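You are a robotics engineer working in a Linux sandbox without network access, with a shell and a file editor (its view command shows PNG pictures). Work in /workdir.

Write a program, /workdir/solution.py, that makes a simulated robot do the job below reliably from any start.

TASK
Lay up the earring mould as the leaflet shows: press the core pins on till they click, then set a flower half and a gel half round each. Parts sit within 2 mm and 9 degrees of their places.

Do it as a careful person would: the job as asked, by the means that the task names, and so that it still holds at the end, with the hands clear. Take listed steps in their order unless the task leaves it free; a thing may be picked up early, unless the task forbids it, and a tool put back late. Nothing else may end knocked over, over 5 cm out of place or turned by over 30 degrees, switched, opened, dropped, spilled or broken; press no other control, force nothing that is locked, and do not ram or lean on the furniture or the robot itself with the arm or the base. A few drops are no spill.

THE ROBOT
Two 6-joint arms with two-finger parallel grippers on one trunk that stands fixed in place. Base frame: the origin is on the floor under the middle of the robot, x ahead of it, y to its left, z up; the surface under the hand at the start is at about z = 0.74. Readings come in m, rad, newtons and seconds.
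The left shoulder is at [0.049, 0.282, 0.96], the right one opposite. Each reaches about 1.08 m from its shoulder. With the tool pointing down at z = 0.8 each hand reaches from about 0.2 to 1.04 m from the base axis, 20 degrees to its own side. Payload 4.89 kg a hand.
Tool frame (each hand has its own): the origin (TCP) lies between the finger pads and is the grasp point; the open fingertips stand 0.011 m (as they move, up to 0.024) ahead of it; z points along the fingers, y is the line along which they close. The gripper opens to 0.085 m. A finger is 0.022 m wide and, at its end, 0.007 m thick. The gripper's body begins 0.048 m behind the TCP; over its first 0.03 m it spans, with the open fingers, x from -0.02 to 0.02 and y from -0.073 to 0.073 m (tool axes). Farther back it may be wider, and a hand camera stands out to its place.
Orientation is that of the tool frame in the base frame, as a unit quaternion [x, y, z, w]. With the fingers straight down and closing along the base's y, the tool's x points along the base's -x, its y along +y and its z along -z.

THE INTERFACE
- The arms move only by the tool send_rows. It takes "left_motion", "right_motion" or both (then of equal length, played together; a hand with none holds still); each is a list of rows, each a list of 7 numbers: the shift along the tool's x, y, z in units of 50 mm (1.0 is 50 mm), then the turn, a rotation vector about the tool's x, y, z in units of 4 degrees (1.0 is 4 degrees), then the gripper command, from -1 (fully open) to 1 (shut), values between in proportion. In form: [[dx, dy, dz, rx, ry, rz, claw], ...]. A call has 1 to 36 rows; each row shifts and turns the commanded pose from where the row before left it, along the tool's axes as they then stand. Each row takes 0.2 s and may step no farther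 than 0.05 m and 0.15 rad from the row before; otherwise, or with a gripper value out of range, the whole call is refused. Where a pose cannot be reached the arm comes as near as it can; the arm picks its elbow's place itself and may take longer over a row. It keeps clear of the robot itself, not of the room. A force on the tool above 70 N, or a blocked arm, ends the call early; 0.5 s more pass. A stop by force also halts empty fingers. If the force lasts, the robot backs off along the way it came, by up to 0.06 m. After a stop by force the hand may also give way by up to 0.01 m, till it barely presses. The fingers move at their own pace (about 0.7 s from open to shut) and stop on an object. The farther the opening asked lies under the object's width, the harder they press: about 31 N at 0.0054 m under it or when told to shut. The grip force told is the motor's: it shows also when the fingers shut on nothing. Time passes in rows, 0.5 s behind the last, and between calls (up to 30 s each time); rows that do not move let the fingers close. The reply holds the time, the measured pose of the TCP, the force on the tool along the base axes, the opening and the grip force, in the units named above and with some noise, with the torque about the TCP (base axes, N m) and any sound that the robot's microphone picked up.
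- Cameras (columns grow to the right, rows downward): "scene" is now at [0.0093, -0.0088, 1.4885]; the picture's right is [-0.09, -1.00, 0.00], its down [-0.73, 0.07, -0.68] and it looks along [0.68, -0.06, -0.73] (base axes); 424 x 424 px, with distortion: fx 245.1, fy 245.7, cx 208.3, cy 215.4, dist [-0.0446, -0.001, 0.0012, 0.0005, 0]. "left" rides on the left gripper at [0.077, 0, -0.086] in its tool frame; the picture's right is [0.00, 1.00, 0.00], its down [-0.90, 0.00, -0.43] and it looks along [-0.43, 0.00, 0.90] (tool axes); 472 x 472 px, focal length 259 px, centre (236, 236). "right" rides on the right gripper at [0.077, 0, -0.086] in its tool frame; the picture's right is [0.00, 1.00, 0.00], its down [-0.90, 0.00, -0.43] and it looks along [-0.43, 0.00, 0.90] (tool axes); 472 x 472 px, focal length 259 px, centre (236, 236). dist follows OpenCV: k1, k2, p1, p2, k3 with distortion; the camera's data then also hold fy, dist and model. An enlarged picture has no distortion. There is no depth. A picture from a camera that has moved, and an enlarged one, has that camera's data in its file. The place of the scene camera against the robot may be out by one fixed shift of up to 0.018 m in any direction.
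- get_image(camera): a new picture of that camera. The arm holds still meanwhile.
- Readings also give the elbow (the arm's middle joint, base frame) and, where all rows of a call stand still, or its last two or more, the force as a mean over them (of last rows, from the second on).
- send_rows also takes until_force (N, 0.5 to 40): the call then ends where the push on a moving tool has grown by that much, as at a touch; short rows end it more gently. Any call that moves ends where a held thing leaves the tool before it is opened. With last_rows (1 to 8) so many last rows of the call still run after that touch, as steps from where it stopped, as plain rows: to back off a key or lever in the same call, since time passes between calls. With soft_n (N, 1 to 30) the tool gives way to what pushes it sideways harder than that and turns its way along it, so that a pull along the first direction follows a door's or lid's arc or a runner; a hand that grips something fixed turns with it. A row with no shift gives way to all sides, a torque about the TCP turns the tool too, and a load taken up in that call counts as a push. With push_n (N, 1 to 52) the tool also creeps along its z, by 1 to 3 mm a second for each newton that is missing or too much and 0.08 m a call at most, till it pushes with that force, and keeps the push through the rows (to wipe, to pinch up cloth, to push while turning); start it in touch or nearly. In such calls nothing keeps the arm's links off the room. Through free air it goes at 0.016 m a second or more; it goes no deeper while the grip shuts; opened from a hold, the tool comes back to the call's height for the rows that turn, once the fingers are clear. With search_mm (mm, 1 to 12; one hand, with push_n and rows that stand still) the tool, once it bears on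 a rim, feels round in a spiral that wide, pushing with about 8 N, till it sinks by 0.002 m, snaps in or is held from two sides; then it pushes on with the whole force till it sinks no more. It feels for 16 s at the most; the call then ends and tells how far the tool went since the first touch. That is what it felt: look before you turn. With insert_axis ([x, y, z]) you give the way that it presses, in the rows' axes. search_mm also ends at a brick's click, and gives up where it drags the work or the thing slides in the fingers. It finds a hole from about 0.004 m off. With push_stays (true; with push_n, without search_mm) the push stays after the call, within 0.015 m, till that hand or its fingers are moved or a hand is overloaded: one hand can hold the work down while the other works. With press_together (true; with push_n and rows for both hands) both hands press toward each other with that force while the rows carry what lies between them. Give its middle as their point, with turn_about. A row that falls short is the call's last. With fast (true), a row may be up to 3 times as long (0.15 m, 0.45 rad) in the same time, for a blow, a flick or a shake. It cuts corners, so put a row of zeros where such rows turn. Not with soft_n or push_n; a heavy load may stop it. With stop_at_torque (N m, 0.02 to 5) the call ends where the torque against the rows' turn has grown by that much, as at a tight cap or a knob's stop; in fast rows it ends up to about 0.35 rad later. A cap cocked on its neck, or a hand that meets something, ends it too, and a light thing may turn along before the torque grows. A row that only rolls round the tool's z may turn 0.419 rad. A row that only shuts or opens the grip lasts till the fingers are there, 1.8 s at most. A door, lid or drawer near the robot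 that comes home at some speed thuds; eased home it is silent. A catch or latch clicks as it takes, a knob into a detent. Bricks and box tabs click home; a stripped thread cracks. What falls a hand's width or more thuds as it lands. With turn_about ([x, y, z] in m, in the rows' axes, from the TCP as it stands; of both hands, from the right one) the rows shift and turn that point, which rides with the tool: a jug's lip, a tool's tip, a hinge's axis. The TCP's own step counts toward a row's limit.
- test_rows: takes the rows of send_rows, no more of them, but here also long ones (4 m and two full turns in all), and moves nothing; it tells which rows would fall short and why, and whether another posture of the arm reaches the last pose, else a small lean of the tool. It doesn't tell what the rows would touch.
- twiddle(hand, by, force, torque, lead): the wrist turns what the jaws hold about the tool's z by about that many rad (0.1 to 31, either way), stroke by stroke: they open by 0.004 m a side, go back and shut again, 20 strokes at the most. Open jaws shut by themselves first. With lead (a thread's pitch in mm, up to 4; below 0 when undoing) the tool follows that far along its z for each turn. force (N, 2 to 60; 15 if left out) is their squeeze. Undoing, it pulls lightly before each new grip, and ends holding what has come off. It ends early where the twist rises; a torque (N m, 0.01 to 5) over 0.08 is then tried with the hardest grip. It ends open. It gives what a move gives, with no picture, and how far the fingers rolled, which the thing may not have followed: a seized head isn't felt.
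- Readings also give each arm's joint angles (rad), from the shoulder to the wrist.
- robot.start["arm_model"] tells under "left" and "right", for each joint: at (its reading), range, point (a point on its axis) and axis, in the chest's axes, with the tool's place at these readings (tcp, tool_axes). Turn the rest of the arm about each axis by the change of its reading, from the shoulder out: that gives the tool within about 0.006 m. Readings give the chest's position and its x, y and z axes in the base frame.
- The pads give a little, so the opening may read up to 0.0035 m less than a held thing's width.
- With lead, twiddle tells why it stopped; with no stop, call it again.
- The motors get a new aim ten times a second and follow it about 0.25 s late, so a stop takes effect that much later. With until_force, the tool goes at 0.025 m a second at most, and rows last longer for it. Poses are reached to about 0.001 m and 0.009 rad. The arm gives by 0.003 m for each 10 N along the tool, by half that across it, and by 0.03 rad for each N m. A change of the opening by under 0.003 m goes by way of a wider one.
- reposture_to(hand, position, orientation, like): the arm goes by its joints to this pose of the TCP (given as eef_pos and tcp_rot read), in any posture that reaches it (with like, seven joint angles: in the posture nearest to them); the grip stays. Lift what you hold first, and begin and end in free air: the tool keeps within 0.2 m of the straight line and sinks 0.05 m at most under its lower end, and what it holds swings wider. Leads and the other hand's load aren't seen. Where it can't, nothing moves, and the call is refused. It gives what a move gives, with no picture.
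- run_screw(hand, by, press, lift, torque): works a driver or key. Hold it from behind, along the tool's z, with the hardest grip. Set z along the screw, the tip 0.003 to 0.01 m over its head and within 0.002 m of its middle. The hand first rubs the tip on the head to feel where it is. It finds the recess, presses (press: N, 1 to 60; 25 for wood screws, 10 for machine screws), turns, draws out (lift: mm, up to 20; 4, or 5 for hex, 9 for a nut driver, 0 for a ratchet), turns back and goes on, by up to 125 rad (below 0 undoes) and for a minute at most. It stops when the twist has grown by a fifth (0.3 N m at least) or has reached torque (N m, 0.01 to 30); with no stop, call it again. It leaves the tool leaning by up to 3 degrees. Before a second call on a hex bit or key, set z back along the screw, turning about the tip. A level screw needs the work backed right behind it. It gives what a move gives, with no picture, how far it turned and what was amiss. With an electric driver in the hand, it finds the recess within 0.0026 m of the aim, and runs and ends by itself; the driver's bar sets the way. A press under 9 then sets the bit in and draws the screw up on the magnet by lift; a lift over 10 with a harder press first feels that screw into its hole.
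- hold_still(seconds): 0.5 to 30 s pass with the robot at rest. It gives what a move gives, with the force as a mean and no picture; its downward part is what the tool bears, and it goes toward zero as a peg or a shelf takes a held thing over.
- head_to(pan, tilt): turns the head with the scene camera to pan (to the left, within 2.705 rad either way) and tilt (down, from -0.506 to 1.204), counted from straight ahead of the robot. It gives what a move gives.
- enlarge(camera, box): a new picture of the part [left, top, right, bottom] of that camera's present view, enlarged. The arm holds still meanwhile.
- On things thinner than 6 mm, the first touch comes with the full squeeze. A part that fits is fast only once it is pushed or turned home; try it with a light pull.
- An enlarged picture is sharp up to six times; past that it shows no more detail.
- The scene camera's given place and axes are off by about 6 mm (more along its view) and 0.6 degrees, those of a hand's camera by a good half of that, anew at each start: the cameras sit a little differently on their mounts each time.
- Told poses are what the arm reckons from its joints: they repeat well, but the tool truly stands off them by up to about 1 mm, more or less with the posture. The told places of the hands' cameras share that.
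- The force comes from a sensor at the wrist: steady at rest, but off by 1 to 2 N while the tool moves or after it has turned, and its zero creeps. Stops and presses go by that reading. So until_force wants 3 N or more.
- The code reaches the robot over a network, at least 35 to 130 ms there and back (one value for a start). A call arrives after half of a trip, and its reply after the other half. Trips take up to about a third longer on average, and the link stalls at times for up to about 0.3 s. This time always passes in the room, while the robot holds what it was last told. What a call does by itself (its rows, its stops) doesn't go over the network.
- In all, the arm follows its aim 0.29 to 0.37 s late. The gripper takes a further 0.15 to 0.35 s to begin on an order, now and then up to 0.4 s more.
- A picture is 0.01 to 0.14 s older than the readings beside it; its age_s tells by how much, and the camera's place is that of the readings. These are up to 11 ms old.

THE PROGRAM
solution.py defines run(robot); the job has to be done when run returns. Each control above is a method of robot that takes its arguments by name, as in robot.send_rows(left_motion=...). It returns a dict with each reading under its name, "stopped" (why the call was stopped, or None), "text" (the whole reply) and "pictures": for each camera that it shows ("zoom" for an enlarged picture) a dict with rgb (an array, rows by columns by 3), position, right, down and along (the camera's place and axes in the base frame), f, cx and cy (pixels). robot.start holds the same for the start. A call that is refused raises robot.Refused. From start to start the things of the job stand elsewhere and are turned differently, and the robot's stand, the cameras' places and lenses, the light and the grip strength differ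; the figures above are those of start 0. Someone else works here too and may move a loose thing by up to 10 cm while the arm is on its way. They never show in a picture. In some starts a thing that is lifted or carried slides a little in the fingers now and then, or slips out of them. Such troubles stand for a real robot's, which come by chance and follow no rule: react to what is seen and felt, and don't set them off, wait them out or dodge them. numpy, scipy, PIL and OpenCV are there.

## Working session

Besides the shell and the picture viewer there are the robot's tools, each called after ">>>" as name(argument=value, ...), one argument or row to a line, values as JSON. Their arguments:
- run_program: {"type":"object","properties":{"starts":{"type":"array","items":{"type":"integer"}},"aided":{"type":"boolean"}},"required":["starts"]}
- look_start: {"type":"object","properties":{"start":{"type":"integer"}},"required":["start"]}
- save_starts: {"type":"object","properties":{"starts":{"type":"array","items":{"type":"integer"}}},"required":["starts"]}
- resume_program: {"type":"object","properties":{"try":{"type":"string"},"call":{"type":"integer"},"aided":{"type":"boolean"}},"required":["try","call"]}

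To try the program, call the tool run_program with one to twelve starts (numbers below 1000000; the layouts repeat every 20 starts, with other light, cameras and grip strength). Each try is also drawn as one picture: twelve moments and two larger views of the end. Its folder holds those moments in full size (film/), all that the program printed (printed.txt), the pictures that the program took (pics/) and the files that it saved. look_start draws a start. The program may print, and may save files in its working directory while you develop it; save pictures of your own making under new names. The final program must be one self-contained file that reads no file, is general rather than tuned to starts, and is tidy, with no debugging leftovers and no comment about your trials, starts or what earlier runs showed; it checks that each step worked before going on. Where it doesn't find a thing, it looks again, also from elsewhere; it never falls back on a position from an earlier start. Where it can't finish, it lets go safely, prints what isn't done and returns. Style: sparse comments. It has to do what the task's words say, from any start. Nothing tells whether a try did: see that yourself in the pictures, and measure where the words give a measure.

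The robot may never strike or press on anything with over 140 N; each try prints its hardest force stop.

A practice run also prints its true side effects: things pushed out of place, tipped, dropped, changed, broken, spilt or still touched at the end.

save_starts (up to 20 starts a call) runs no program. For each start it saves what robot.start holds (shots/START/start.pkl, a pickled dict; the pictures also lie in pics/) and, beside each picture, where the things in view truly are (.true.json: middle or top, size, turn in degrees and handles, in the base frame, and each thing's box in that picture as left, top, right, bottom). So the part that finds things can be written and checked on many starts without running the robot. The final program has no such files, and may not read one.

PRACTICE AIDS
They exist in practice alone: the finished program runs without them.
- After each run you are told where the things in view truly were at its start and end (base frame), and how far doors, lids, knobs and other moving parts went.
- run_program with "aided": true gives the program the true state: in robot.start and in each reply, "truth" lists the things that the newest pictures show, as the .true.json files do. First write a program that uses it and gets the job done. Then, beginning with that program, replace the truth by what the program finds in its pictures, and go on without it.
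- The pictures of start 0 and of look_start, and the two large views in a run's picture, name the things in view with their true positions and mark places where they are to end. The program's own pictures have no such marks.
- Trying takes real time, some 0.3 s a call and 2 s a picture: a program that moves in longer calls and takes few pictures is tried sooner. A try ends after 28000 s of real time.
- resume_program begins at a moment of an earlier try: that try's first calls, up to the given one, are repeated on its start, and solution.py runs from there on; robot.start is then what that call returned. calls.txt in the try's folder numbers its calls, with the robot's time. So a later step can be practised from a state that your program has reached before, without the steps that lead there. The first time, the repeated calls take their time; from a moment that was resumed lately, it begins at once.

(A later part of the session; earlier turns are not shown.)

```bash
cd /workdir && cat build.sh && wc -l src/*.py && cat src/1_vision.py
```

```text
#!/bin/bash
cd /workdir
if [ "$1" = dev ]; then cat src/[1-9]_*.py | sed "s/^DROP = 0.0/DROP = ${2:-0.0}/" > solution.py; else cat src/[1-8]_*.py | grep -v '# DEV$' > solution.py; fi
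python -m py_compile solution.py && wc -l solution.py
  545 src/1_vision.py
  150 src/2_arm.py
  639 src/3_job.py
   86 src/9_dev.py
 1420 total
"""Lay up the earring mould: six core pins, then the flower halves, then the gel halves."""
import re
from contextlib import suppress
from dataclasses import dataclass, replace
from functools import cached_property, partial
from itertools import permutations, product

import cv2
import numpy as np
from scipy.optimize import least_squares
from scipy.spatial.transform import Rotation as Rot

MM = 0.001
UP = np.array([0.0, 0.0, 1.0])
TABLE_Z = 0.74
LENS_AT = np.array([0.077, 0.0, -0.086])
LENS_AXES = np.array([[0.0, -0.902, -0.431], [1.0, 0.0, 0.0], [0.0, -0.431, 0.902]])

# Mould frame: origin in the middle of its top face, x along its length, away from the robot.
CELLS = np.array([[row, side, 0] for row in (-1, 0, 1) for side in (1, -1)])
CAVITIES, STUDS, DOTS = ((CELLS * [52, y, 0] + z * UP) * MM for y, z in ((26, -0.2), (28.5, 0), (54, 0.3)))
FLOOR, PEDESTAL, BOARD, TABLE = -3.5 * MM, -3 * MM, -11 * MM, -23 * MM

# Part frames: origin where the pin's axis meets the underside, z up, a half's x towards its arc.
PIN_RADIUS, PIN_LENGTH, SOCKET_RADIUS = 5.6 * MM, 23 * MM, 3.5 * MM
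HALF_RADIUS, NOTCH_RADIUS, THICKNESS = 17.7 * MM, 5.9 * MM, 5.5 * MM
GELS = ("green", "pink", "beige")
HUES = {"green": 112.0, "pink": -12.0, "beige": 60.0, "pin": -150.0}
# A flower half shows crimson blossoms from above and pale ones from below: x, y in mm, and turn.
CRIMSON = ((4.8, -10.95, 20), (10.0, -2.5, -13), (15.6, 2.15, 0), (6.4, 12.0, -24))
PALE = ((4.1, 9.2, 6), (10.1, 1.8, 43), (6.0, -7.4, 8), (13.6, 8.2, 45), (15.7, -3.7, 45))


def turn(axis, degrees):
    return Rot.from_euler(axis, degrees, degrees=True).as_matrix()


def wrap(degrees, period=360.0):
    return (degrees + period / 2) % period - period / 2


def bearing(vector):
    return float(np.degrees(np.arctan2(vector[1], vector[0])))


def angle_between(a, b):
    return float(np.degrees(np.arctan2(np.linalg.norm(np.cross(a, b)), a @ b)))


def apart(a, b):
    return float(np.hypot(*(a - b)[:2]))


@dataclass(eq=False)
class Thing:
    """A posed thing; match is how well it fits a picture, sunk how much of its foot is hidden."""
    kind: str
    pos: np.ndarray
    rot: np.ndarray
    match: float = 0.0
    sunk: float = 0.0

    def to_base(self, points):
        return self.pos + np.asarray(points) @ self.rot.T

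    def to_own(self, points):
        return (points - self.pos) @ self.rot

    def carry(self, thing):
        """A thing given in this one's frame, in the base frame."""
        return replace(thing, pos=self.to_base(thing.pos), rot=self.rot @ thing.rot)

    def relate(self, thing):
        """A thing given in the base frame, in this one's."""
        return replace(thing, pos=self.to_own(thing.pos), rot=self.rot.T @ thing.rot)

    @property
    def heading(self):
        return bearing(self.rot[:, 0])

    @property
    def middle(self):
        own = {"mould": (0, 0, 0), "pin": (0, 0, 11.5), "flower": (10, 0, 2.75)}
        return self.to_base(np.array(own.get(self.kind, (7.5, 0, 2.75))) * MM)

    @property
    def skin(self):
        return self.to_base(SKINS[self.kind])

    @property
    def tilt(self):
        return angle_between(self.rot[:, 2], UP)

    @property
    def likely(self):
        """Whether the match will do; a flower half matches well only with its blossoms up."""
        return self.match > (np.interp(self.tilt, (30, 70, 170), (0.56, 0.5, 0.44))
                             if self.kind == "flower" else 0.56)


# ---------------------------------------------------------------- edge models

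def circle(centre, radius, angles):
    """Points and tangents of a level circle; angles is a count or a list of degrees."""
    a = np.radians(np.arange(angles) * 360 / angles if np.isscalar(angles) else angles)
    out = np.stack([np.cos(a), np.sin(a), 0 * a], 1)
    return np.hstack([np.asarray(centre) + radius * out, out[:, [1, 0, 2]] * [-1, 1, 0]])


def line(start, end, count):
    start, end = np.asarray(start, float), np.asarray(end, float)
    along = (end - start) / np.linalg.norm(end - start)
    return np.hstack([np.linspace(start, end, count), np.tile(along, (count, 1))])


def facing(edges, eye, rise=0.0):
    """Which points of an anticlockwise outline lie on a wall that faces the eye."""
    normal = edges[:, [4, 3, 5]] * [1, -1, 0] + rise * UP
    return ((eye - edges[:, :3]) * normal).sum(1) > 0


def pin_edges(eye, sunk):
    foot = circle(sunk * UP, PIN_RADIUS, 36)
    shoulder = circle((0, 0, 20.5 * MM), PIN_RADIUS, 36)
    top = circle((0, 0, PIN_LENGTH), 4.2 * MM, 30)
    parts = [foot[facing(foot, eye) | (eye[2] < 0)],
             shoulder[facing(shoulder, eye) != facing(shoulder, eye, 0.6)],
             top[facing(top, eye, 0.6) | (eye[2] > PIN_LENGTH)]]
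    if eye[2] < -0.3 * np.linalg.norm(eye):
        parts.append(circle((0, 0, 0), SOCKET_RADIUS, 16))
    across = np.hypot(*eye[:2])
    if across > PIN_RADIUS:
        count = int(2 + 14 * across / np.linalg.norm(eye))
        graze = np.degrees(np.arccos(PIN_RADIUS / across))
        for at in circle((0, 0, 0), PIN_RADIUS, bearing(eye) + np.array([graze, -graze]))[:, :3]:
            parts.append(line(at + (sunk + MM) * UP, at + 19.5 * MM * UP, count))
            if across > 1.2 * abs(eye[2]):
                parts.append(line(at * 0.93 + 21.1 * MM * UP, at * 0.78 + 22.5 * MM * UP, 3))
    return np.vstack(parts)


def half_outline(kind):
    offset = 2.5 * MM if kind == "flower" else -2.5 * MM
    end = np.degrees(np.arccos((MM - offset) / HALF_RADIUS))
    return np.vstack([circle((offset, 0, 0), HALF_RADIUS, np.linspace(-end, end, 36)),
                      circle((0, 0, 0), NOTCH_RADIUS, np.linspace(-78, 78, 12)) * [1, 1, 1, -1, -1, 1],
                      line((0.1 * MM, 16.5 * MM, 0), (0.1 * MM, 7 * MM, 0), 8),
                      line((0.1 * MM, -7 * MM, 0), (0.1 * MM, -16.5 * MM, 0), 8)])


def half_edges(kind, eye, sunk):
    bevel = 0.3 * MM if kind == "flower" else 0.5 * MM
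    near, far = THICKNESS - bevel, max(sunk, bevel)
    if eye[2] < THICKNESS / 2:
        near, far = far, near
    outline, lift = OUTLINES[kind], np.r_[UP, 0, 0, 0]
    wall = facing(outline, eye)
    parts = [outline[~wall] + near * lift, outline[wall] + far * lift]
    if kind == "flower" and abs(eye[2]) > 0.25 * np.linalg.norm(eye):
        petals = TOP_PETALS + near * lift if near > far else UNDER_PETALS + MM * lift
        parts += [outline[wall][::2] + near * lift, petals]
    return np.vstack(parts)


def petal_edges(blossoms, spread):
    return np.vstack([circle(circle((x * MM, y * MM, 0), 1.9 * MM, [a])[0, :3], 1.5 * MM, np.add(a, spread))
                      for x, y, first in blossoms for a in range(first, first + 360, 90)])


OUTLINES = {kind: half_outline(kind) for kind in ("flower", *GELS)}
TOP_PETALS, UNDER_PETALS = petal_edges(CRIMSON, (-60, 0, 60)), petal_edges(PALE, (-35, 35))
FACE = np.array([circle((-1.2 * MM, 0, THICKNESS / 2), r * MM, np.linspace(-70, 70, 15))[:, :3]
                 for r in (9.5, 11.7, 14)])
SPINE = line(4 * MM * UP, 19 * MM * UP, 9)[:, :3]
SKINS = {kind: np.vstack([outline[:, :3] + z * MM * UP for z in (0.2, 1.9, 3.6, 5.3)])
         for kind, outline in OUTLINES.items()}
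SKINS["pin"] = np.vstack([circle(z * MM * UP, PIN_RADIUS if z < 21 else 4.2 * MM, 24)[:, :3]
                          for z in np.linspace(0, 23, 10)])
MOULD_EDGES = np.vstack([circle(dot, 4 * MM, 24) for dot in DOTS]
                        + [circle(cavity, 18 * MM, 24) for cavity in CAVITIES])
MOULD_RIM = np.vstack([line(side * MM * np.array(start), side * MM * np.array(end), 25) for side in (1, -1)
                       for start, end in (((84, -55, -1), (84, 55, -1)), ((75, 64, -1), (-75, 64, -1)))])


def visible_edges(thing, eye):
    """Points and tangents, in the base frame, of the edges that show from the eye."""
    eye = thing.to_own(eye)
    if thing.kind == "mould":
        edges = np.vstack([MOULD_EDGES, MOULD_RIM[~facing(MOULD_RIM, eye)]])
    elif thing.kind == "pin":
        edges = pin_edges(eye, thing.sunk)
    else:
        edges = half_edges(thing.kind, eye, thing.sunk)
    return thing.to_base(edges[:, :3]), edges[:, 3:] @ thing.rot.T


# ---------------------------------------------------------------- pictures

def blur(image, sigma):
    return cv2.GaussianBlur(image, (0, 0), sigma)


def sample(image, pixels):
    pixels = pixels.astype(np.float32)
    return cv2.remap(image, pixels[..., 0], pixels[..., 1], cv2.INTER_LINEAR)


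def hue_gap(tone, kind):
    return np.abs(wrap(np.degrees(np.arctan2(tone[..., 2], tone[..., 1])) - HUES[kind]))


class View:
    """A picture with its camera. mount corrects the told pose, in the camera's own axes."""

    def __init__(self, picture, mount, cast):
        self.picture, self.cast, self.f = picture, cast, picture["f"]
        told = np.array([picture["right"], picture["down"], picture["along"]]).T
        told = Rot.from_matrix(told).as_matrix()
        self.eye = picture["position"] + told @ mount[:3]
        self.axes = told @ Rot.from_rotvec(mount[3:6]).as_matrix()
        self.centre = np.array([picture["cx"], picture["cy"]]) - 0.5

    def project(self, points):
        own = (points - self.eye) @ self.axes
        return self.centre + self.f * own[..., :2] / np.maximum(own[..., 2:], MM)

    def pixel_size(self, point):
        return max((point - self.eye) @ self.axes[:, 2], MM) / self.f

    def shows(self, pixels):
        return ((pixels > 1) & (pixels < np.array(self.tone.shape[1::-1]) - 2)).all(-1)

    @cached_property
    def tone(self):
        """Per pixel: log brightness, log red/green and log green/blue."""
        r, g, b = cv2.split(np.log(blur(np.float32(self.picture["rgb"]), 0.8) + 12))
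        return np.dstack([(r + g + b) / 3, r - g, g - b]) - np.float32(self.cast)

    @cached_property
    def contrast(self):
        """Edge strength per pixel as a vector at twice the angle of the edge's normal."""
        gx, gy = (cv2.Sobel(self.tone * np.float32([1, 2, 2]), -1, d, 1 - d) / 8 for d in (1, 0))
        doubled = np.dstack([(gx * gx - gy * gy).sum(2), 2 * (gx * gy).sum(2)])
        return doubled / np.sqrt(np.linalg.norm(doubled, axis=2, keepdims=True) + 1e-9)

    @cached_property
    def edges(self):
        """The same vectors, with all edges that stand out of the grain at about unit length."""
        strength = np.linalg.norm(self.contrast, axis=2, keepdims=True)
        grain = 0.006 + 2.5 * np.median(strength)
        return self.contrast * strength / (strength ** 2 + grain ** 2)

    def plan(self, centre, reach, cell=MM):
        """The picture laid flat on the level plane through centre: tones, places, where it shows."""
        steps = np.arange(-reach, reach, cell)
        x, y = np.meshgrid(steps, steps, indexing="ij")
        places = centre + np.dstack([x, y, 0 * x])
        pixels = self.project(places)
        smooth = blur(self.tone, max(0.1, 0.4 * cell / self.pixel_size(centre)))
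        return sample(smooth, pixels), places, self.shows(pixels)

    def tone_at(self, points):
        return np.median(sample(self.tone, self.project(points)[None])[0], axis=0)

    def trace(self, thing):
        """A thing's edge points, their pixels, their normals and the normals' doubled angles."""
        points, tangents = visible_edges(thing, self.eye)
        pixels = self.project(points)
        du, dv = (self.project(points + 0.1 * MM * tangents) - pixels).T
        a = np.arctan2(du, -dv)
        return points, pixels, np.c_[np.cos(a), np.sin(a)], np.c_[np.cos(2 * a), np.sin(2 * a)]

    def probe(self, thing, width, axes):
        """Per edge point: how it moves with the pose, how far off the picture's edge is, how clear."""
        points, pixels, normals, doubled = self.trace(thing)
        width = width / self.pixel_size(thing.middle)
        steps = np.linspace(-2.5, 2.5, 31)
        probes = pixels[:, None] + width * steps[:, None] * normals[:, None]
        pull = np.maximum((sample(self.contrast, probes) * doubled[:, None]).sum(2), 0)
        pull = (pull * np.exp(-steps ** 2 / 4)) ** 3
        offset = (pull @ steps) / (pull.sum(1) + 1e-12)
        clear = np.maximum((sample(self.edges, probes) * doubled[:, None]).sum(2), 0)
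        moves = [*axes.T, *(np.cross(axis, points - thing.middle) for axis in axes.T)]
        slope = np.stack([((self.project(points + 1e-5 * move) - pixels) * normals).sum(1)
                          for move in moves], 1) / (1e-5 * width)
        return slope, offset, clear.max(1), clear[:, np.abs(steps) < 0.6].max(1)

    def cover(self, things):
        """Per pixel: 1 where one of these parts is."""
        mask = np.zeros(self.tone.shape[:2], np.float32)
        for thing in things:
            if self.shows(self.project(thing.skin)).any():
                cv2.fillConvexPoly(mask, cv2.convexHull(np.int32(self.project(thing.skin).round())), 1)
        return cv2.dilate(mask, np.ones((5, 5)))


# ---------------------------------------------------------------- fitting

def attitudes(tilts, spins):
    """Rotations that lean z by each tilt towards all sides, with each spin about it."""
    return [turn("z", side) @ turn("y", tilt) @ turn("z", spin) for tilt in tilts
            for side in np.arange(0, 360, 360 / max(1, round(22 * np.sin(np.radians(tilt)))))
            for spin in spins]


SPINS = range(0, 360, 15)
UPRIGHT, OVERTURNED = attitudes([0], SPINS), attitudes([180], SPINS)
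RESTING = {"pin": attitudes((0, 90), [0]), "flower": UPRIGHT + OVERTURNED, **dict.fromkeys(GELS, UPRIGHT)}
TUMBLED = {"pin": attitudes((20, 45, 70, 110, 135, 160, 180), [0]),
           "flower": attitudes((20, 42, 66, 90, 114, 138, 160), SPINS),
           **dict.fromkeys(GELS, attitudes((20, 42, 66, 90), SPINS))}


def best_of(things):
    return max(things, key=lambda thing: thing.match)


def refine(views, guess, shift_sd, turn_sd, axes=np.eye(3), reach=1.5 * MM):
    """Pull the model's edges onto the pictures'; the sds say how far it may go along the axes."""
    sd = np.r_[np.ones(3) * shift_sd, np.radians(np.ones(3) * turn_sd)]
    thing, pivot, x = guess, guess.middle, np.zeros(6)
    finest = max(0.22 * MM, *(0.9 * view.pixel_size(pivot) for view in views))
    for width in np.r_[np.geomspace(max(reach, 1.5 * finest), finest, 11), [finest] * 4]:
        slope, offset, near, on = map(np.concatenate, zip(*(v.probe(thing, width, axes) for v in views)))
        slope, weight = slope * sd, near * np.exp(-offset ** 2 / 2)
        x += np.linalg.solve(slope.T * weight @ slope + np.eye(6), slope.T @ (weight * offset) - x)
        spin = Rot.from_rotvec(axes @ (x * sd)[3:]).as_matrix()
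        thing = replace(guess, pos=pivot + axes @ (x * sd)[:3] + spin @ (guess.pos - pivot),
                        rot=spin @ guess.rot)
    return replace(thing, match=float(np.mean(on * np.exp(-offset ** 2 / 3))))


def grid(xs, ys):
    return np.stack(np.meshgrid(xs, ys, [0.0]), -1).reshape(-1, 3)


def best_guesses(view, guesses, reach, step, count):
    """Slide each guess over the picture and keep those whose edges agree with it best."""
    middle = guesses[0].middle
    step = max(step, view.pixel_size(middle))
    field = blur(view.edges, 0.7 * step / view.pixel_size(middle))
    steps = np.arange(-round(reach / step), round(reach / step) + 1) * step
    shifts = grid(steps, steps)
    slides = view.project(middle + shifts) - view.project(middle)
    scored = []
    for guess in guesses:
        _, pixels, _, doubled = view.trace(guess)
        score = sample(field, slides[:, None] + pixels).reshape(len(shifts), -1) @ doubled.ravel()
        scored.append(replace(guess, pos=guess.pos + shifts[score.argmax()], match=score.max() / len(pixels)))
    return sorted(scored, key=lambda thing: -thing.match)[:count]


def centred(kind, middle, rot):
    return Thing(kind, middle - Thing(kind, np.zeros(3), rot).middle, rot)


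def squared(part):
    """The part turned the shortest way onto a face, or onto its side."""
    axis = np.cross(UP, part.rot[:, 2])
    spin = Rot.from_rotvec(-np.radians(wrap(part.tilt, 90)) * axis / (np.linalg.norm(axis) + 1e-12))
    return centred(part.kind, part.middle, spin.as_matrix() @ part.rot)


def polish(views, guess):
    """The best fit near the guess; a part counts as resting square unless it plainly leans."""
    close = views[0].pixel_size(guess.middle) < 0.4 * MM
    shift_sd = (0.02, 0.02, 0.02 if close else MM)
    free = refine(views, guess, shift_sd, (10, 10, 20) if close else (2, 2, 20))
    square = refine(views, squared(free), shift_sd, (0, 0, 20))
    part = square if square.match > free.match - 0.04 else replace(free, match=free.match - 0.04)
    if part.kind in GELS and part.tilt > 91:
        return replace(centred(part.kind, part.middle, part.rot @ turn("x", 180)), match=part.match)
    return part


def slant(view, thing):
    return angle_between(thing.rot[:, 2], view.eye - thing.middle)


def edge_on(view, thing):
    return thing.kind != "pin" and abs(slant(view, thing) - 90) < 19


def has_colour(view, thing):
    """Pins and gel halves are plain in their colour, flower halves mottled; edge on, it doesn't show."""
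    if edge_on(view, thing):
        return False
    spots = thing.to_base(SPINE[None] if thing.kind == "pin" else FACE)
    tones = sample(view.tone, view.project(spots))
    mottle = np.abs(np.diff(tones[..., 1] - tones[..., 2])).mean()
    if thing.kind == "flower":
        return mottle > (0.05 if slant(view, thing) < 90 and thing.tilt < 45 else 0.018)
    right = (hue_gap(tones, thing.kind) < 28) & (np.hypot(tones[..., 1], tones[..., 2]) > 0.07)
    return right.mean() > 0.4 and (thing.kind == "pin" or mottle < 0.05)


def likeness(tone, kind):
    bright, red, yellow = cv2.split(tone)
    vivid = np.hypot(red, yellow)
    if kind in ("flower", "pink"):
        return np.clip((red - yellow - 0.03) / 0.12, 0, 1) * (red > 0.08)
    like = (hue_gap(tone, kind) < 30) & (vivid > (0.1 if kind == "beige" else 0.18))
    if kind == "beige":
        around = cv2.medianBlur(np.uint8(np.clip(tone * [40, 200, 200], 0, 255)), 51) / [40, 200, 200]
        over = bright - around[..., 0]
        like &= (over > 0.3) | ((around[..., 1:].sum(2) < 0.2) & (over > -0.4))
    return np.float32(like)


def peaks(image, size, least, count):
    found = np.argwhere((image == cv2.dilate(image, np.ones((size, size)))) & (image > least))
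    return sorted(map(tuple, found), key=lambda at: -image[at])[:count]


def coincide(a, b):
    return (a.kind == "pin") == (b.kind == "pin") and apart(a.middle, b.middle) < 9 * MM


def distinct(things):
    kept = []
    for thing in sorted(things, key=lambda thing: -thing.match):
        if not any(coincide(thing, other) for other in kept):
            kept.append(thing)
    return kept


def find_parts(view, kind, centre, reach, known, tumbled):
    """The parts of a kind within reach of centre, but for the known ones."""
    def is_new(part):
        doubtful = kind == "flower" and part.tilt > 30 and part.match < 0.6
        hidden = doubtful and sample(cover, view.project(part.to_base(FACE))).mean() > 0.35
        return not hidden and not any(coincide(part, other) for other in known)

    def guesses(spot, rots, count, slack=9 * MM):
        parts = [part for part in (centred(kind, spot, rot) for rot in rots) if not edge_on(view, part)]
        return best_guesses(view, parts, slack, 1.3 * MM, count) if parts else []

    def fits(parts):
        parts = [polish([view], part) for part in parts]
        return [part for part in parts if part.likely and has_colour(view, part) and is_new(part)]

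    tone, places, shown = view.plan(centre, reach)
    cover = view.cover(known)
    like = np.float32(likeness(tone, kind) * shown * (1 - sample(cover, view.project(places))))
    size, least = 4 if kind == "pin" else 6, 0.05 if kind == "flower" else 0.13
    spots = [places[at] for at in peaks(blur(like, size) - blur(like, 3 * size), 13, least, 14)]
    found = []
    for spot in spots + [centre] * tumbled:
        if all(part.match < 0.7 or apart(part.middle, spot) > 9 * MM for part in found):
            parts = fits(guesses(spot, RESTING[kind], 4))
            if tumbled and not any(part.match > 0.85 for part in parts):
                leaning = fits(guesses(spot, TUMBLED[kind], 10))
                parts += [part for part in leaning if kind not in GELS or part.match > 0.7]
            found += [best_of(parts)] if parts else []
    if tumbled and kind == "flower":
        # An overturned one has too little colour to stand out, so its edges are tried all over.
        spots = places[13::26, 13::26][shown[13::26, 13::26]]
        overturned = [part for spot in spots for part in guesses(spot, OVERTURNED, 2, 13 * MM)]
        found += fits(distinct(filter(is_new, overturned))[:8])
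    return distinct(found)


def confirm(views, part):
    """A part's pose from two sides, trying the poses that look alike in the first view."""
    ray = (part.middle - views[0].eye) / np.linalg.norm(part.middle - views[0].eye)
    mirrored = (np.eye(3) - 2 * np.outer(ray, ray)) @ part.rot @ np.diag([1, 1, -1])
    rots = [rot @ turn("x", flip) for rot in (part.rot, mirrored) for flip in (0, 180)]
    return best_of([polish(views, centred(part.kind, part.middle + depth * MM * ray, rot))
                    for rot in rots for depth in range(-9, 10, 3)])


def fit_held(view, part, tool_axes):
    """A part in the fingers: at the height where it was gripped, unless it has plainly slid."""
    still = best_of([refine([view], part, (2 * MM, 0.3 * MM, 0), (0, 0, 4), tool_axes, reach * MM)
                     for reach in (1.5, 3)])
    slid = best_of([refine([view], part, (5 * MM, 0.3 * MM, 5 * MM), (3, 12, 5), tool_axes, reach * MM)
                    for reach in (1.5, 3, 5)])
    return still if still.match > slid.match - 0.1 else slid


def mould_guesses(view):
    """Pale patches of the mould's size that have something darker or browner on all four sides."""
    cell = 5 * MM
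    tone, places, shown = view.plan(np.array([0.7, 0, TABLE_Z - TABLE]), 0.6, cell)
    pale = np.float32(np.where(shown, tone[..., 0] - 2 * np.hypot(tone[..., 1], tone[..., 2]), 5))
    x, y = np.mgrid[-28:29, -28:29] * cell
    scores, headings = [], range(-90, 90, 10)
    for heading in headings:
        u, v, _ = np.moveaxis(np.dstack([x, y, 0 * x]) @ turn("z", heading), 2, 0)
        inside = (abs(u) < 0.08) & (abs(v) < 0.06)
        sides = [(abs(u - s * 0.105) < 0.014) & (abs(v) < 0.06) for s in (1, -1)]
        sides += [(abs(v - s * 0.085) < 0.014) & (abs(u) < 0.08) for s in (1, -1)]
        steps = [cv2.filter2D(pale, -1, inside / inside.sum() - side / side.sum()) for side in sides]
        scores.append(np.min(steps, axis=0) + np.mean(steps, axis=0))
    best, which = np.max(scores, axis=0) * shown, np.argmax(scores, axis=0)
    return [Thing("mould", places[at], turn("z", headings[which[at]])) for at in peaks(best, 21, 0.3, 3)]


def fit_mould(view, guess, slack):
    """The mould's pose near the guess, which may be turned by up to slack degrees."""
    guesses = [replace(guess, pos=guess.pos + dz * MM * UP, rot=turn("z", a) @ guess.rot)
               for a in range(-slack, slack + 1, 2) for dz in range(-24, 25, 6)]
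    return best_of([refine([view], thing, 0.02, (0.7, 0.7, 3), reach=3 * MM)
                    for thing in best_guesses(view, guesses, 50 * MM, 2.5 * MM, 4)])


def dot_tones(view, mould):
    """Per dot: its colour against the white round it, and that white."""
    white = np.array([view.tone_at(mould.to_base(circle(dot, 6.5 * MM, 16)[:, :3])) for dot in DOTS])
    dots = np.array([view.tone_at(mould.to_base(circle(dot, 1.5 * MM, 8)[:, :3])) for dot in DOTS])
    return np.stack([dots - white, white], axis=1)


def find_dot(view, spot):
    """The middle of the coloured dot near spot, or NaN if it does not show whole."""
    cell = 0.2 * MM
    for _ in range(3):
        tone, places, shown = view.plan(spot, 7 * MM, cell)
        radius = np.linalg.norm(places - spot, axis=2) / MM
        white = np.median(tone[(radius > 6) & (radius < 7)], axis=0)
        colour = np.linalg.norm((tone - white)[..., 1:], axis=2) * (radius < 7)
        dot = places[colour >= np.percentile(colour, 88) / 2]
        spot = dot.mean(0)
    whole = abs(np.sqrt(len(dot) / np.pi) * cell - 4 * MM) < 0.3 * MM and dot.std(0).max() < 2.2 * MM
    return spot if whole and shown.all() else np.full(3, np.nan)


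def fit_mount(sightings, mount):
    """The hand camera's mount and the level mould that agree best with views and their fits."""
    views, fits = zip(*sightings)
    fitted = np.array([view.project(fit.to_base(DOTS)) for view, fit in sightings])
    found = np.array([[view.project(find_dot(view, dot)) for dot in fit.to_base(DOTS)] for view, fit in sightings])
    x, y, z = np.mean([fit.pos for fit in fits], axis=0)

    def mould(values):
        return Thing("mould", np.r_[values[6:8], z], turn("z", np.degrees(values[8])))

    def misfit(values):
        pixels = np.array([View(view.picture, values, 0).project(mould(values).to_base(DOTS)) for view in views])
        errors = np.where(np.isnan(found), 0.15 * (pixels - fitted), pixels - found)
        return np.r_[errors.ravel(), 20 * (values[:6] - mount)]

    start = np.r_[mount, x, y, np.radians(fits[0].heading)]
    values = least_squares(misfit, start, loss="soft_l1", f_scale=0.5, x_scale=MM).x
    return values[:6], mould(values)
```

```bash
cd /workdir && cat src/2_arm.py
```

```text
# ---------------------------------------------------------------- cameras and arms

class Stuck(Exception):
    """The job cannot go on."""


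def down(yaw, pitch=0.0):
    """Tool axes with the fingers down. At yaw 0 the camera is on the robot's side of the hand."""
    return turn("z", yaw) @ turn("y", 180 + pitch)


def fingertip(width):
    """How far the fingertips stand ahead of the TCP at this opening."""
    return np.interp(width / MM, (0, 11, 22, 34, 45, 60, 85), (24.4, 24.3, 23.8, 22.9, 21.7, 19, 11)) * MM


class Camera:
    def __init__(self, robot, name):
        self.robot, self.name, self.lens = robot, name, robot.start["pictures"][name]
        self.mount, self.cast, self.mould = np.zeros(6), np.zeros(3), None

    def sight(self, point):
        """A point in the camera's own axes."""
        axes = np.array([self.lens[key] for key in ("right", "down", "along")])
        return axes @ (point - self.lens["position"])

    def look(self, point, span):
        """An enlarged view of what lies round the point, about span wide."""
        own, size = self.sight(point), np.array(self.lens["rgb"].shape[1::-1])
        scale = self.lens["f"] / max(own[2], 0.02)
        half = min(scale * span, size.min()) / 2
        middle = np.clip(scale * own[:2] + (self.lens["cx"], self.lens["cy"]), half, size - half)
        box = [int(round(edge)) for edge in (*(middle - half), *(middle + half))]
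        return View(self.picture(box), self.mount, self.cast)

    def picture(self, box):
        return self.robot.enlarge(camera=self.name, box=box)["pictures"]["zoom"]


class Head(Camera):
    def face(self, point):
        way = point - self.lens["position"]
        self.robot.head_to(pan=float(np.arctan2(way[1], way[0])),
                           tilt=min(float(np.arctan2(-way[2], np.hypot(*way[:2]))), 1.2))
        self.lens = self.robot.get_image(camera=self.name)["pictures"][self.name]
        return View(self.lens, self.mount, self.cast)


class Arm(Camera):
    def __init__(self, robot, name):
        super().__init__(robot, name)
        self.root = np.add(robot.start["chest position"], robot.start["arm_model"][name]["point"][0])
        self.read(robot.start)
        self.aim, self.aim_rot, self.gap = self.pos, self.rot, self.width
        self.held, self.at_rest = None, True

    def read(self, reply):
        self.pos = np.array(reply[self.name + "_eef_pos"])
        self.rot = Rot.from_quat(reply[self.name + "_tcp_rot"]).as_matrix()
        self.width = reply[self.name + "_gripper_width"]
        self.clicked = bool(re.search("^heard:.*(snap|click)", reply["text"], re.MULTILINE))
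        return reply["stopped"]

    def sight(self, point):
        return ((point - self.pos) @ self.rot - LENS_AT) @ LENS_AXES

    def picture(self, box):
        """The camera is placed by the tool's reading at rest, so that eye and hand share one frame."""
        if not self.at_rest:
            self.read(self.robot.hold_still(seconds=0.5))
            self.at_rest = True
        return dict(super().picture(box), position=self.tool.to_base(LENS_AT))

    def rows(self, goal, goal_rot, step):
        """Rows that lead straight to a pose; turns never go round the back of the wrist."""
        pos, rot, rows = self.aim, self.aim_rot, []
        start, end = (np.r_[p, Rot.from_matrix(r @ down(0).T).as_rotvec()]
                      for p, r in ((pos, rot), (goal, goal_rot)))
        shift, spin = np.linalg.norm((end - start).reshape(2, 3), axis=1)
        for between in np.linspace(start, end, 2 + int(max(shift / step, spin / 0.145)))[1:]:
            axes = Rot.from_rotvec(between[3:]).as_matrix() @ down(0)
            rows.append([*((between[:3] - pos) @ rot / 0.05),
                         *(Rot.from_matrix(rot.T @ axes).as_rotvec(degrees=True) / 4),
                         np.clip(1 - self.gap / 0.0425, -1, 1)])
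            pos, rot = between[:3], axes
        return np.array(rows).tolist()

    def move(self, *poses, gap=None, step=0.04, **options):
        """Go through the poses, each a position and tool axes. Returns why it stopped, if it did."""
        self.gap = self.gap if gap is None else gap
        stopped, self.at_rest = None, False
        for pos, rot in poses:
            rows, way = self.rows(pos, rot, step), pos - self.aim
            while rows and not stopped:
                stopped = self.read(self.robot.send_rows(**{self.name + "_motion": rows[:36]}, **options))
                rows = rows[36:]
            length = np.linalg.norm(way) + 1e-9
            on_line = not stopped or "on the row's line" in stopped
            if stopped and on_line:
                pos = pos + way * ((self.pos - pos) @ way) / length ** 2
            shift, spin = self.pos - pos, Rot.from_matrix(self.rot @ rot.T).as_rotvec()
            astray = np.linalg.norm(shift) > 3 * MM + 0.015 * length or np.linalg.norm(spin) > 0.03
            stopped = stopped or ("short of its aim" if astray else None)
            # The commanded pose is not told: reckon it, and let the readings draw it along.
            share = 0.2 if on_line and not astray and "push_n" not in options else 1.0
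            self.aim = pos + max(share, length / (length + 0.12)) * shift
            self.aim_rot = Rot.from_rotvec(share * spin).as_matrix() @ rot
            if stopped:
                break
        return stopped

    def reaches(self, pos, rot):
        reply = self.robot.test_rows(**{self.name + "_motion": self.rows(pos, rot, 0.045)[:36]})
        return "fall short" not in reply["text"]

    def grip(self, gap):
        self.move((self.aim, self.aim_rot), gap=gap)

    def drawn_in(self, pos):
        """The nearest place at the same height that the hand reaches with its fingers down."""
        rise = pos[2] + 0.242 - self.root[2]
        reach = np.hypot(np.sqrt(0.805 ** 2 - rise ** 2) + 0.1, 0.14)
        return pos + (self.root - pos) * (1, 1, 0) * max(0, 1 - reach / apart(pos, self.root))

    def travel(self, pos, rot, gap=None, step=0.04):
        """Rise to the higher of the two ends, cross over and come down."""
        top = max(self.aim[2], pos[2])
        route = [(self.drawn_in(np.r_[end[:2], top]), axes)
                 for end, axes in ((self.aim, self.aim_rot), (pos, rot)) if top > end[2] + 3 * MM]
        return self.move(*route, (pos, rot), gap=gap, step=step)

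    def lower(self, pos, force):
        """Move on to pos, or till something is touched."""
        return self.move((pos, self.aim_rot), step=2 * MM, until_force=force)

    def park(self):
        home = np.array([0.5, 1.15 * self.root[1], TABLE_Z + 0.32])
        if np.linalg.norm(self.pos - home) > 0.01 and self.travel(home, down(0)):
            raise Stuck(f"the {self.name} arm cannot get out of the way")

    @property
    def tool(self):
        return Thing("tool", self.pos, self.rot)

    def pose_for(self, goal):
        """The tool's pose that brings the held part to the goal."""
        rot = goal.rot @ self.held.rot.T
        return goal.pos - rot @ self.held.pos, rot
```

```bash
cd /workdir && sed -n 1,330p src/3_job.py
```

```text
# ---------------------------------------------------------------- the job

PLACES = list(product(("pin", "flower", "gel"), range(len(CELLS))))
KINDS = ("pin", "flower", *GELS)
HOVER, CARRY, WIDE = 38 * MM, 25 * MM, 30 * MM
REACH, YAW_LIMIT = 0.91, 115
TRIES = 80
# Stands for looking at the mould: side, lead of the camera, shift towards the shoulder, height.
STANDS = ((-1, 0.07, 0.09, 0.14), (-1, 0.03, 0, 0.06), (1, 0.03, 0, 0.06), (1, 0, 0.09, 0.14))
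LOOKOUTS = grid((0, -0.19, 0.13), (0, -0.17, 0.17, -0.33, 0.33))
# The board, the stops and the mould in the mould's frame: front, back, half width, top.
BLOCKS = ((-0.116, 0.416, 0.351, BOARD), (-0.094, 0.094, 0.046, PEDESTAL),
          (-0.06, 0.06, 0.074, PEDESTAL), (-0.085, 0.085, 0.065, 0.0))


class Mishap(Exception):
    """A step went wrong in a way that another try can mend."""


@dataclass
class Grip:
    """Where the fingertips go, the tool's axes, the part's width there and the opening before."""
    tips: np.ndarray
    rot: np.ndarray
    width: float
    gap: float
    cost: float = 0.0


def yaw_of(rot):
    return wrap(bearing(rot[:, 1]) - 90)


def crosswise(yaw):
    return yaw - np.copysign(90, yaw)


def seatable(part, rot):
    """Whether a part taken with these tool axes can go straight into the mould."""
    return part.tilt < 8 and (part.kind == "pin" or abs(part.rot[:, 1] @ rot[:, 1]) > 0.99)


def credible(part):
    """In the mould's frame: at bench height, not a picture on the leaflet, and faint only on white."""
    x, y, z = part.middle
    return (TABLE - 5 * MM < z < 30 * MM and (x < 0.215 or abs(y) > 0.25)
            and (part.match > 0.56 or np.hypot(x, y) < 0.11))


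def pinch(skin):
    """How closing pads meet these points, given from the fingertips: the width and how unsure it is."""
    def between(margin):
        return skin[(np.abs(skin[:, 0]) < 11 * MM - margin) & (skin[:, 2] < -margin)]

    held, core = between(0), between(1.5 * MM)
    if len(held) < 4:
        return 0.0, 100.0
    width = np.ptp(held[:, 1])
    one, other = (held[side * held[:, 1] > (side * held[:, 1]).max() - 0.25 * MM][:, ::2] for side in (1, -1))
    skew = np.linalg.norm(one[:, None] - other, axis=2).min() / (width + 10 * MM)
    wedge = (width - np.ptp(core[:, 1])) / MM if len(core) else 4
    return width, 25 * skew + 2 * min(wedge, 4)


class Job:
    def __init__(self, robot):
        self.head = Head(robot, "scene")
        self.arms = [Arm(robot, name) for name in ("right", "left")]
        self.arm = self.mould = self.colours = self.urgent = None
        self.parts, self.pedestals, self.failed, self.done = [], [], [], set()
        self.searched = 0

    def place(self, step, cell):
        """Where a step's part belongs: flowers on the inner side of the pin, gels by their dot."""
        side = CELLS[cell][1] * (1 if step == "gel" else -1)
        kind = self.colours[cell] if step == "gel" else step
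        sunk = -FLOOR * (step != "pin" or ("flower", cell) in self.done)
        return self.mould.carry(Thing(kind, STUDS[cell] + FLOOR * UP, turn("z", 90 * side), sunk=sunk))

    def placed(self):
        return [self.place(*key) for key in self.done]

    def undone(self):
        return [key for key in PLACES if key not in self.done]

    def nearest_arm(self, point):
        return min(self.arms, key=lambda arm: apart(arm.root, point))

    def hover(self, point, rot, gap, height=HOVER):
        """Bring the empty hand's fingertips above the point, this high over the mould."""
        pos = np.r_[point[:2], self.mould.pos[2] + height] - rot[:, 2] * fingertip(gap)
        stopped = self.arm.travel(self.arm.drawn_in(pos), rot, gap=gap)
        if stopped:
            raise Mishap(f"the arm was {stopped}")

    # ------------------------------------------------------------ finding things

    def find_mould(self):
        sightings = []
        for spot in ((0.65, 0), (0.55, -0.35), (0.55, 0.35)):
            for guess in mould_guesses(self.head.face(np.r_[spot, TABLE_Z])):
                if all(mould.match < 0.5 for mould, _ in sightings):
                    self.head.face(guess.pos)
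                    view = self.head.look(guess.pos, 0.32)
                    sightings.append((fit_mould(view, (mould_guesses(view) or [guess])[0], 6), view))
            if any(mould.match > 0.33 for mould, _ in sightings):
                mould, view = max(sightings, key=lambda sighting: sighting[0].match)
                if view is not sightings[-1][1]:
                    self.head.face(mould.pos)
                self.head.cast = self.head.cast + np.median(dot_tones(view, mould)[:, 1], 0) * (0, 1, 1)
                return replace(mould, rot=turn("z", mould.heading))
        raise Stuck("the mould is not in sight")

    def loose_parts(self, view, mould, centre, reach, kinds, tumbled):
        """The parts in a view that are not laid up yet; mould is where that camera has it."""
        known = [mould.carry(self.mould.relate(part)) for part in self.placed()]
        found = distinct([mould.relate(part) for kind in kinds
                          for part in find_parts(view, kind, centre, reach, known, kind in tumbled)])
        return [self.mould.carry(part) for part in found if credible(part)]

    def survey(self, missing=(), wide=False):
        """List the loose parts with the scene camera; the missing kinds may lie any way up."""
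        for arm in self.arms:
            arm.park()
        seen = self.find_mould()
        if not self.head.mould or apart(seen.pos, self.head.mould.pos) > 0.015:
            self.head.mould = self.mould = seen
            for arm in self.arms:
                arm.mould = None
        tiles = grid((0, -0.3), (0, 0.29, -0.29, 0.55, -0.55)) if wide else grid([0], (0, 0.29, -0.29))
        self.parts = distinct([part for centre in seen.to_base(tiles) for part in self.loose_parts(
            self.head.look(centre, 0.36), seen, centre, 0.24, KINDS, missing)])

    def peer(self, own, yaw, missing):
        """Look for the missing kinds with a hand camera, round a spot given in the mould's frame."""
        self.use(self.nearest_arm(self.mould.to_base(own)))
        centre = self.mould.to_base(own + PEDESTAL * UP)
        self.hover(centre - 0.04 * down(yaw)[:, 0], down(yaw), 0.085, 0.12)
        self.enlist(self.loose_parts(self.arm.look(centre, 0.22), self.mould, centre, 0.13, missing, missing))

    def enlist(self, found):
        self.parts += [new for new in found if not any(coincide(new, part) for part in self.parts)]

    def search(self, missing):
        """Look in ever more places till a missing part turns up, be it in its own cavity."""
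        looks = [self.audit]
        for yaw in (0, 80, -80):
            looks.append(partial(self.survey, missing, wide=yaw != 0))
            looks += [partial(self.peer, own, yaw, missing) for own in LOOKOUTS]
        done = set(self.done)
        while done == self.done and not any(part.kind in missing for part in self.parts):
            if self.searched == len(looks):
                raise Stuck(f"no loose {' or '.join(sorted(missing))} part is to be found")
            self.searched += 1
            assert self.searched < 24  # DEV
            looks[self.searched - 1]()

    def lose_mould(self):
        self.head.mould = None
        raise Mishap("the mould is not where it was seen")

    def calibrate(self, arm):
        """Find the mould and the hand camera's mount together, from four stands, and read the dots."""
        sightings, outward = [], bearing(self.mould.pos - arm.root)
        for side, ahead, inward, height in STANDS:
            rot = down(outward + 90 * side)
            self.hover(self.mould.pos - ahead * rot[:, 0] + inward * down(outward)[:, 0], rot, 0.085, height)
            view = arm.look(self.mould.pos, 0.22)
            fit = fit_mould(view, self.mould, 2)
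            if fit.match > 0.33:
                self.mould = replace(fit, rot=turn("z", fit.heading))
                sightings.append((view, fit))
        if len(sightings) < 3:
            self.lose_mould()
        mount, self.mould = fit_mount(sightings, arm.mount)
        # Pictures leave open how far the camera is behind the fingertips; a touch settles it.
        rise = self.feel(self.mould.to_base((-0.026, 0, 0)), rot, 11 * MM, slack=22 * MM)
        P('  cal', mm(mount), 0, mm(self.mould.pos), 'rise', mm(rise))  # DEV
        if abs(rise) > 20 * MM:
            self.lose_mould()
        arm.mount = mount - np.r_[rise * LENS_AXES[2], 0, 0, 0]
        arm.mould = replace(self.mould, pos=self.mould.pos + rise * UP)
        # Glare bleaches the dots, so each is read where its colour is strongest.
        tones = zip(*(dot_tones(*sighting) for sighting in sightings))
        dots, white = zip(*(max(readings, key=lambda tone: np.hypot(*tone[0, 1:])) for readings in tones))
        arm.cast = arm.cast + np.median(white, axis=0) * (0, 1, 1)
        self.colours = self.colours or min(
            permutations(GELS * 2), key=lambda kinds: sum(map(hue_gap, dots, kinds)))

    def feel(self, point, rot, gap, force=4, slack=12 * MM):
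        """How far above the point the fingertips meet something."""
        arm, pos = self.arm, point + fingertip(gap) * UP
        self.hover(point, rot, gap)
        if not arm.move((pos + slack * UP, rot), until_force=6):
            arm.lower(pos - slack * UP, force)
        height = arm.pos[2] - fingertip(arm.width) - point[2]
        self.let_go()
        return height

    def use(self, arm):
        for other in self.arms:
            if other is not arm:
                other.park()
        self.arm = arm
        if not arm.mould:
            self.calibrate(arm)
        self.mould = arm.mould

    def track_mould(self, view):
        """Follow the mould's play between its stops by the dots in view."""
        shifts = np.array([find_dot(view, dot) - dot for dot in self.mould.to_base(DOTS)])
        P('  dots', mm(shifts[~np.isnan(shifts[:, 0]), :2]))  # DEV
        if not np.isnan(shifts).all():
            self.mould = self.arm.mould = replace(self.mould, pos=self.mould.pos + np.nanmedian(shifts, 0))
        elif refine([view], self.mould, (MM, MM, 0), 0).match < 0.25:
            self.lose_mould()

    def view_cell(self, cell):
        view = self.arm.look(self.mould.to_base(STUDS[cell]) + 0.02 * self.arm.rot[:, 0], 0.16)
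        self.track_mould(view)
        return view

    def inspect(self, part, span):
        """The loose part of this kind that is now at or near the part's place, and the view of it."""
        view = self.arm.look(part.middle, span)
        found = self.loose_parts(view, self.mould, part.middle, 0.65 * span, [part.kind], [part.kind])
        found = [new for new in found
                 if not any(coincide(new, other) for other in self.parts if other is not part)]
        return max(found, default=None, key=lambda new: new.match - apart(new.middle, part.middle)), view

    def locate(self, part):
        """Hover over a part till a close look finds it right under the hand."""
        yaw, turned = yaw_of(self.plan_grip(part).rot), False
        if part.kind != "pin" and abs(part.tilt - 90) < 30:
            yaw = bearing(-part.rot[:, 2])
            yaw = yaw if abs(yaw) < YAW_LIMIT else wrap(yaw, 180)
        for _ in range(5):
            self.hover(part.middle, down(yaw), 50 * MM)
            for span in (0.07, 0.16, 0.3):
                seen, view = self.inspect(part, span)
                if seen:
                    break
            if seen and span < 0.1 and apart(seen.middle, part.middle) < 15 * MM:
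                return self.note(part, self.measure(seen, view))
            if seen:
                part = self.note(part, seen)
            elif turned:
                break
            else:
                yaw, turned = crosswise(yaw), True
        self.note(part, None)

    def note(self, old, new):
        self.parts = [part for part in self.parts if part is not old] + [new] * bool(new)
        self.urgent = new
        if not new:
            raise Mishap(f"the {old.kind} part is not where it was")
        return new

    def measure(self, part, view):
        """Settle a part's pose: by the level it stands on, or else by a look from another side."""
        levels = self.mould.pos[2] + np.array([TABLE, BOARD, PEDESTAL, 0])
        rise, ray = min(levels - part.pos[2], key=abs), part.middle - view.eye
        if part.tilt < 1 and abs(rise) < 2 * MM and part.match > 0.75:
            return replace(part, pos=part.pos + ray * rise / ray[2])
        self.hover(part.middle, down(crosswise(yaw_of(self.arm.rot))), 50 * MM)
        other = self.arm.look(part.middle, 0.07)
        found = self.loose_parts(other, self.mould, part.middle, 0.04, [part.kind], [part.kind])
        part = best_of([confirm([view, other], part)] + [confirm([other, view], new) for new in found])
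        return part if part.likely else None

    # ------------------------------------------------------------ taking and putting down

    def relief(self, part):
        """A function that tells how high things stand round a part, but for the part itself."""
        bumps = [(*self.mould.to_base((*spot[:2], PEDESTAL)), 11 * MM) for spot in self.pedestals]
        for thing in self.parts + self.placed():
            if thing is not part and apart(thing.middle, part.middle) < 0.07:
                core = thing.to_base(SPINE if thing.kind == "pin" else FACE[1]) + 2.7 * MM * UP
                bumps += [(*spot, 2.5 * MM) for spot in thing.skin[::3]] + [(*spot, 4 * MM) for spot in core]
        bumps = np.reshape(bumps, (-1, 4))

        def highest(points):
            x, y, _ = self.mould.to_own(points).T
            tops = [top for front, back, half_width, top in BLOCKS
                    if ((x > front) & (x < back) & (np.abs(y) < half_width)).any()]
            met = (np.linalg.norm(points[:, None, :2] - bumps[:, :2], axis=2) < bumps[:, 3]).any(0)
            return max([self.mould.pos[2] + max([TABLE] + tops), *bumps[met, 2]])

        return highest

    def plan_grip(self, part):
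        """The surest grip from above that meets nothing else and has not failed before."""
        highest, grips = self.relief(part), []
        skin = (squared(part) if abs(part.tilt - 90) < 8 else part).skin
        pins = np.reshape([thing.pos for thing in self.placed() if thing.kind == "pin"], (-1, 3))
        deepest = max(skin[:, 2].min() + 0.7 * MM, skin[:, 2].max() - 12.5 * MM)
        if part.kind == "pin":
            centre, natural = part.middle, bearing(part.rot[:, 2]) if abs(part.tilt - 90) < 80 else 0
        else:
            centre, natural = part.to_base((3 * MM, 0, THICKNESS / 2)), yaw_of(part.rot) + 180
        for turned, shift, room in product(range(-180, 180, 15), range(-12, 13, 3), (5, 2)):
            rot = down(natural + turned)
            if abs(yaw_of(rot)) > YAW_LIMIT:
                continue
            own = (skin - centre) @ rot - (shift * MM, 0, 0)
            across = own[np.abs(own[:, 0]) < 12 * MM, 1]
            if len(across) < 20:
                continue
            tips = centre + rot @ (shift * MM, (across.min() + across.max()) / 2, 0)
            gap = np.ptp(across) + 2 * room * MM
            swept = np.linspace(np.ptp(across) / 2 + MM, gap / 2 + 8 * MM, 4)
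            soles = tips + grid(np.linspace(-11.5, 11.5, 7) * MM, np.r_[swept, -swept]) @ rot.T
            tips[2] = max(deepest, highest(soles) + 0.4 * MM)
            width, cost = pinch((skin - tips) @ rot)
            # Fingers that shut round a seated pin would lift the whole mould.
            if width < WIDE and (np.abs((pins - tips) @ rot)[:, :2] < (18 * MM, gap / 2)).all(1).any():
                continue
            hand = self.mould.to_own(tips + grid((-0.02, 0.07), (-0.06, 0.06)) @ rot.T)
            cost += 100 * max(0, hand[:, 0].max() - 0.22, np.abs(hand[:, 1]).max() - 0.41)
            cost += 0.5 * (tips[2] - deepest) / MM + abs(shift) / 6 + abs(turned) / 400 - room / 10
            cost += sum(4 for old in self.failed
                        if apart(old.tips, tips) < 7 * MM and abs(old.rot[:, 1] @ rot[:, 1]) > 0.95)
            grips.append(Grip(tips, rot, width, gap, cost - 2 * seatable(part, rot)))
        if not grips:
            raise Mishap(f"the fingers cannot get at the {part.kind} part")
        return min(grips, key=lambda grip: grip.cost)
```

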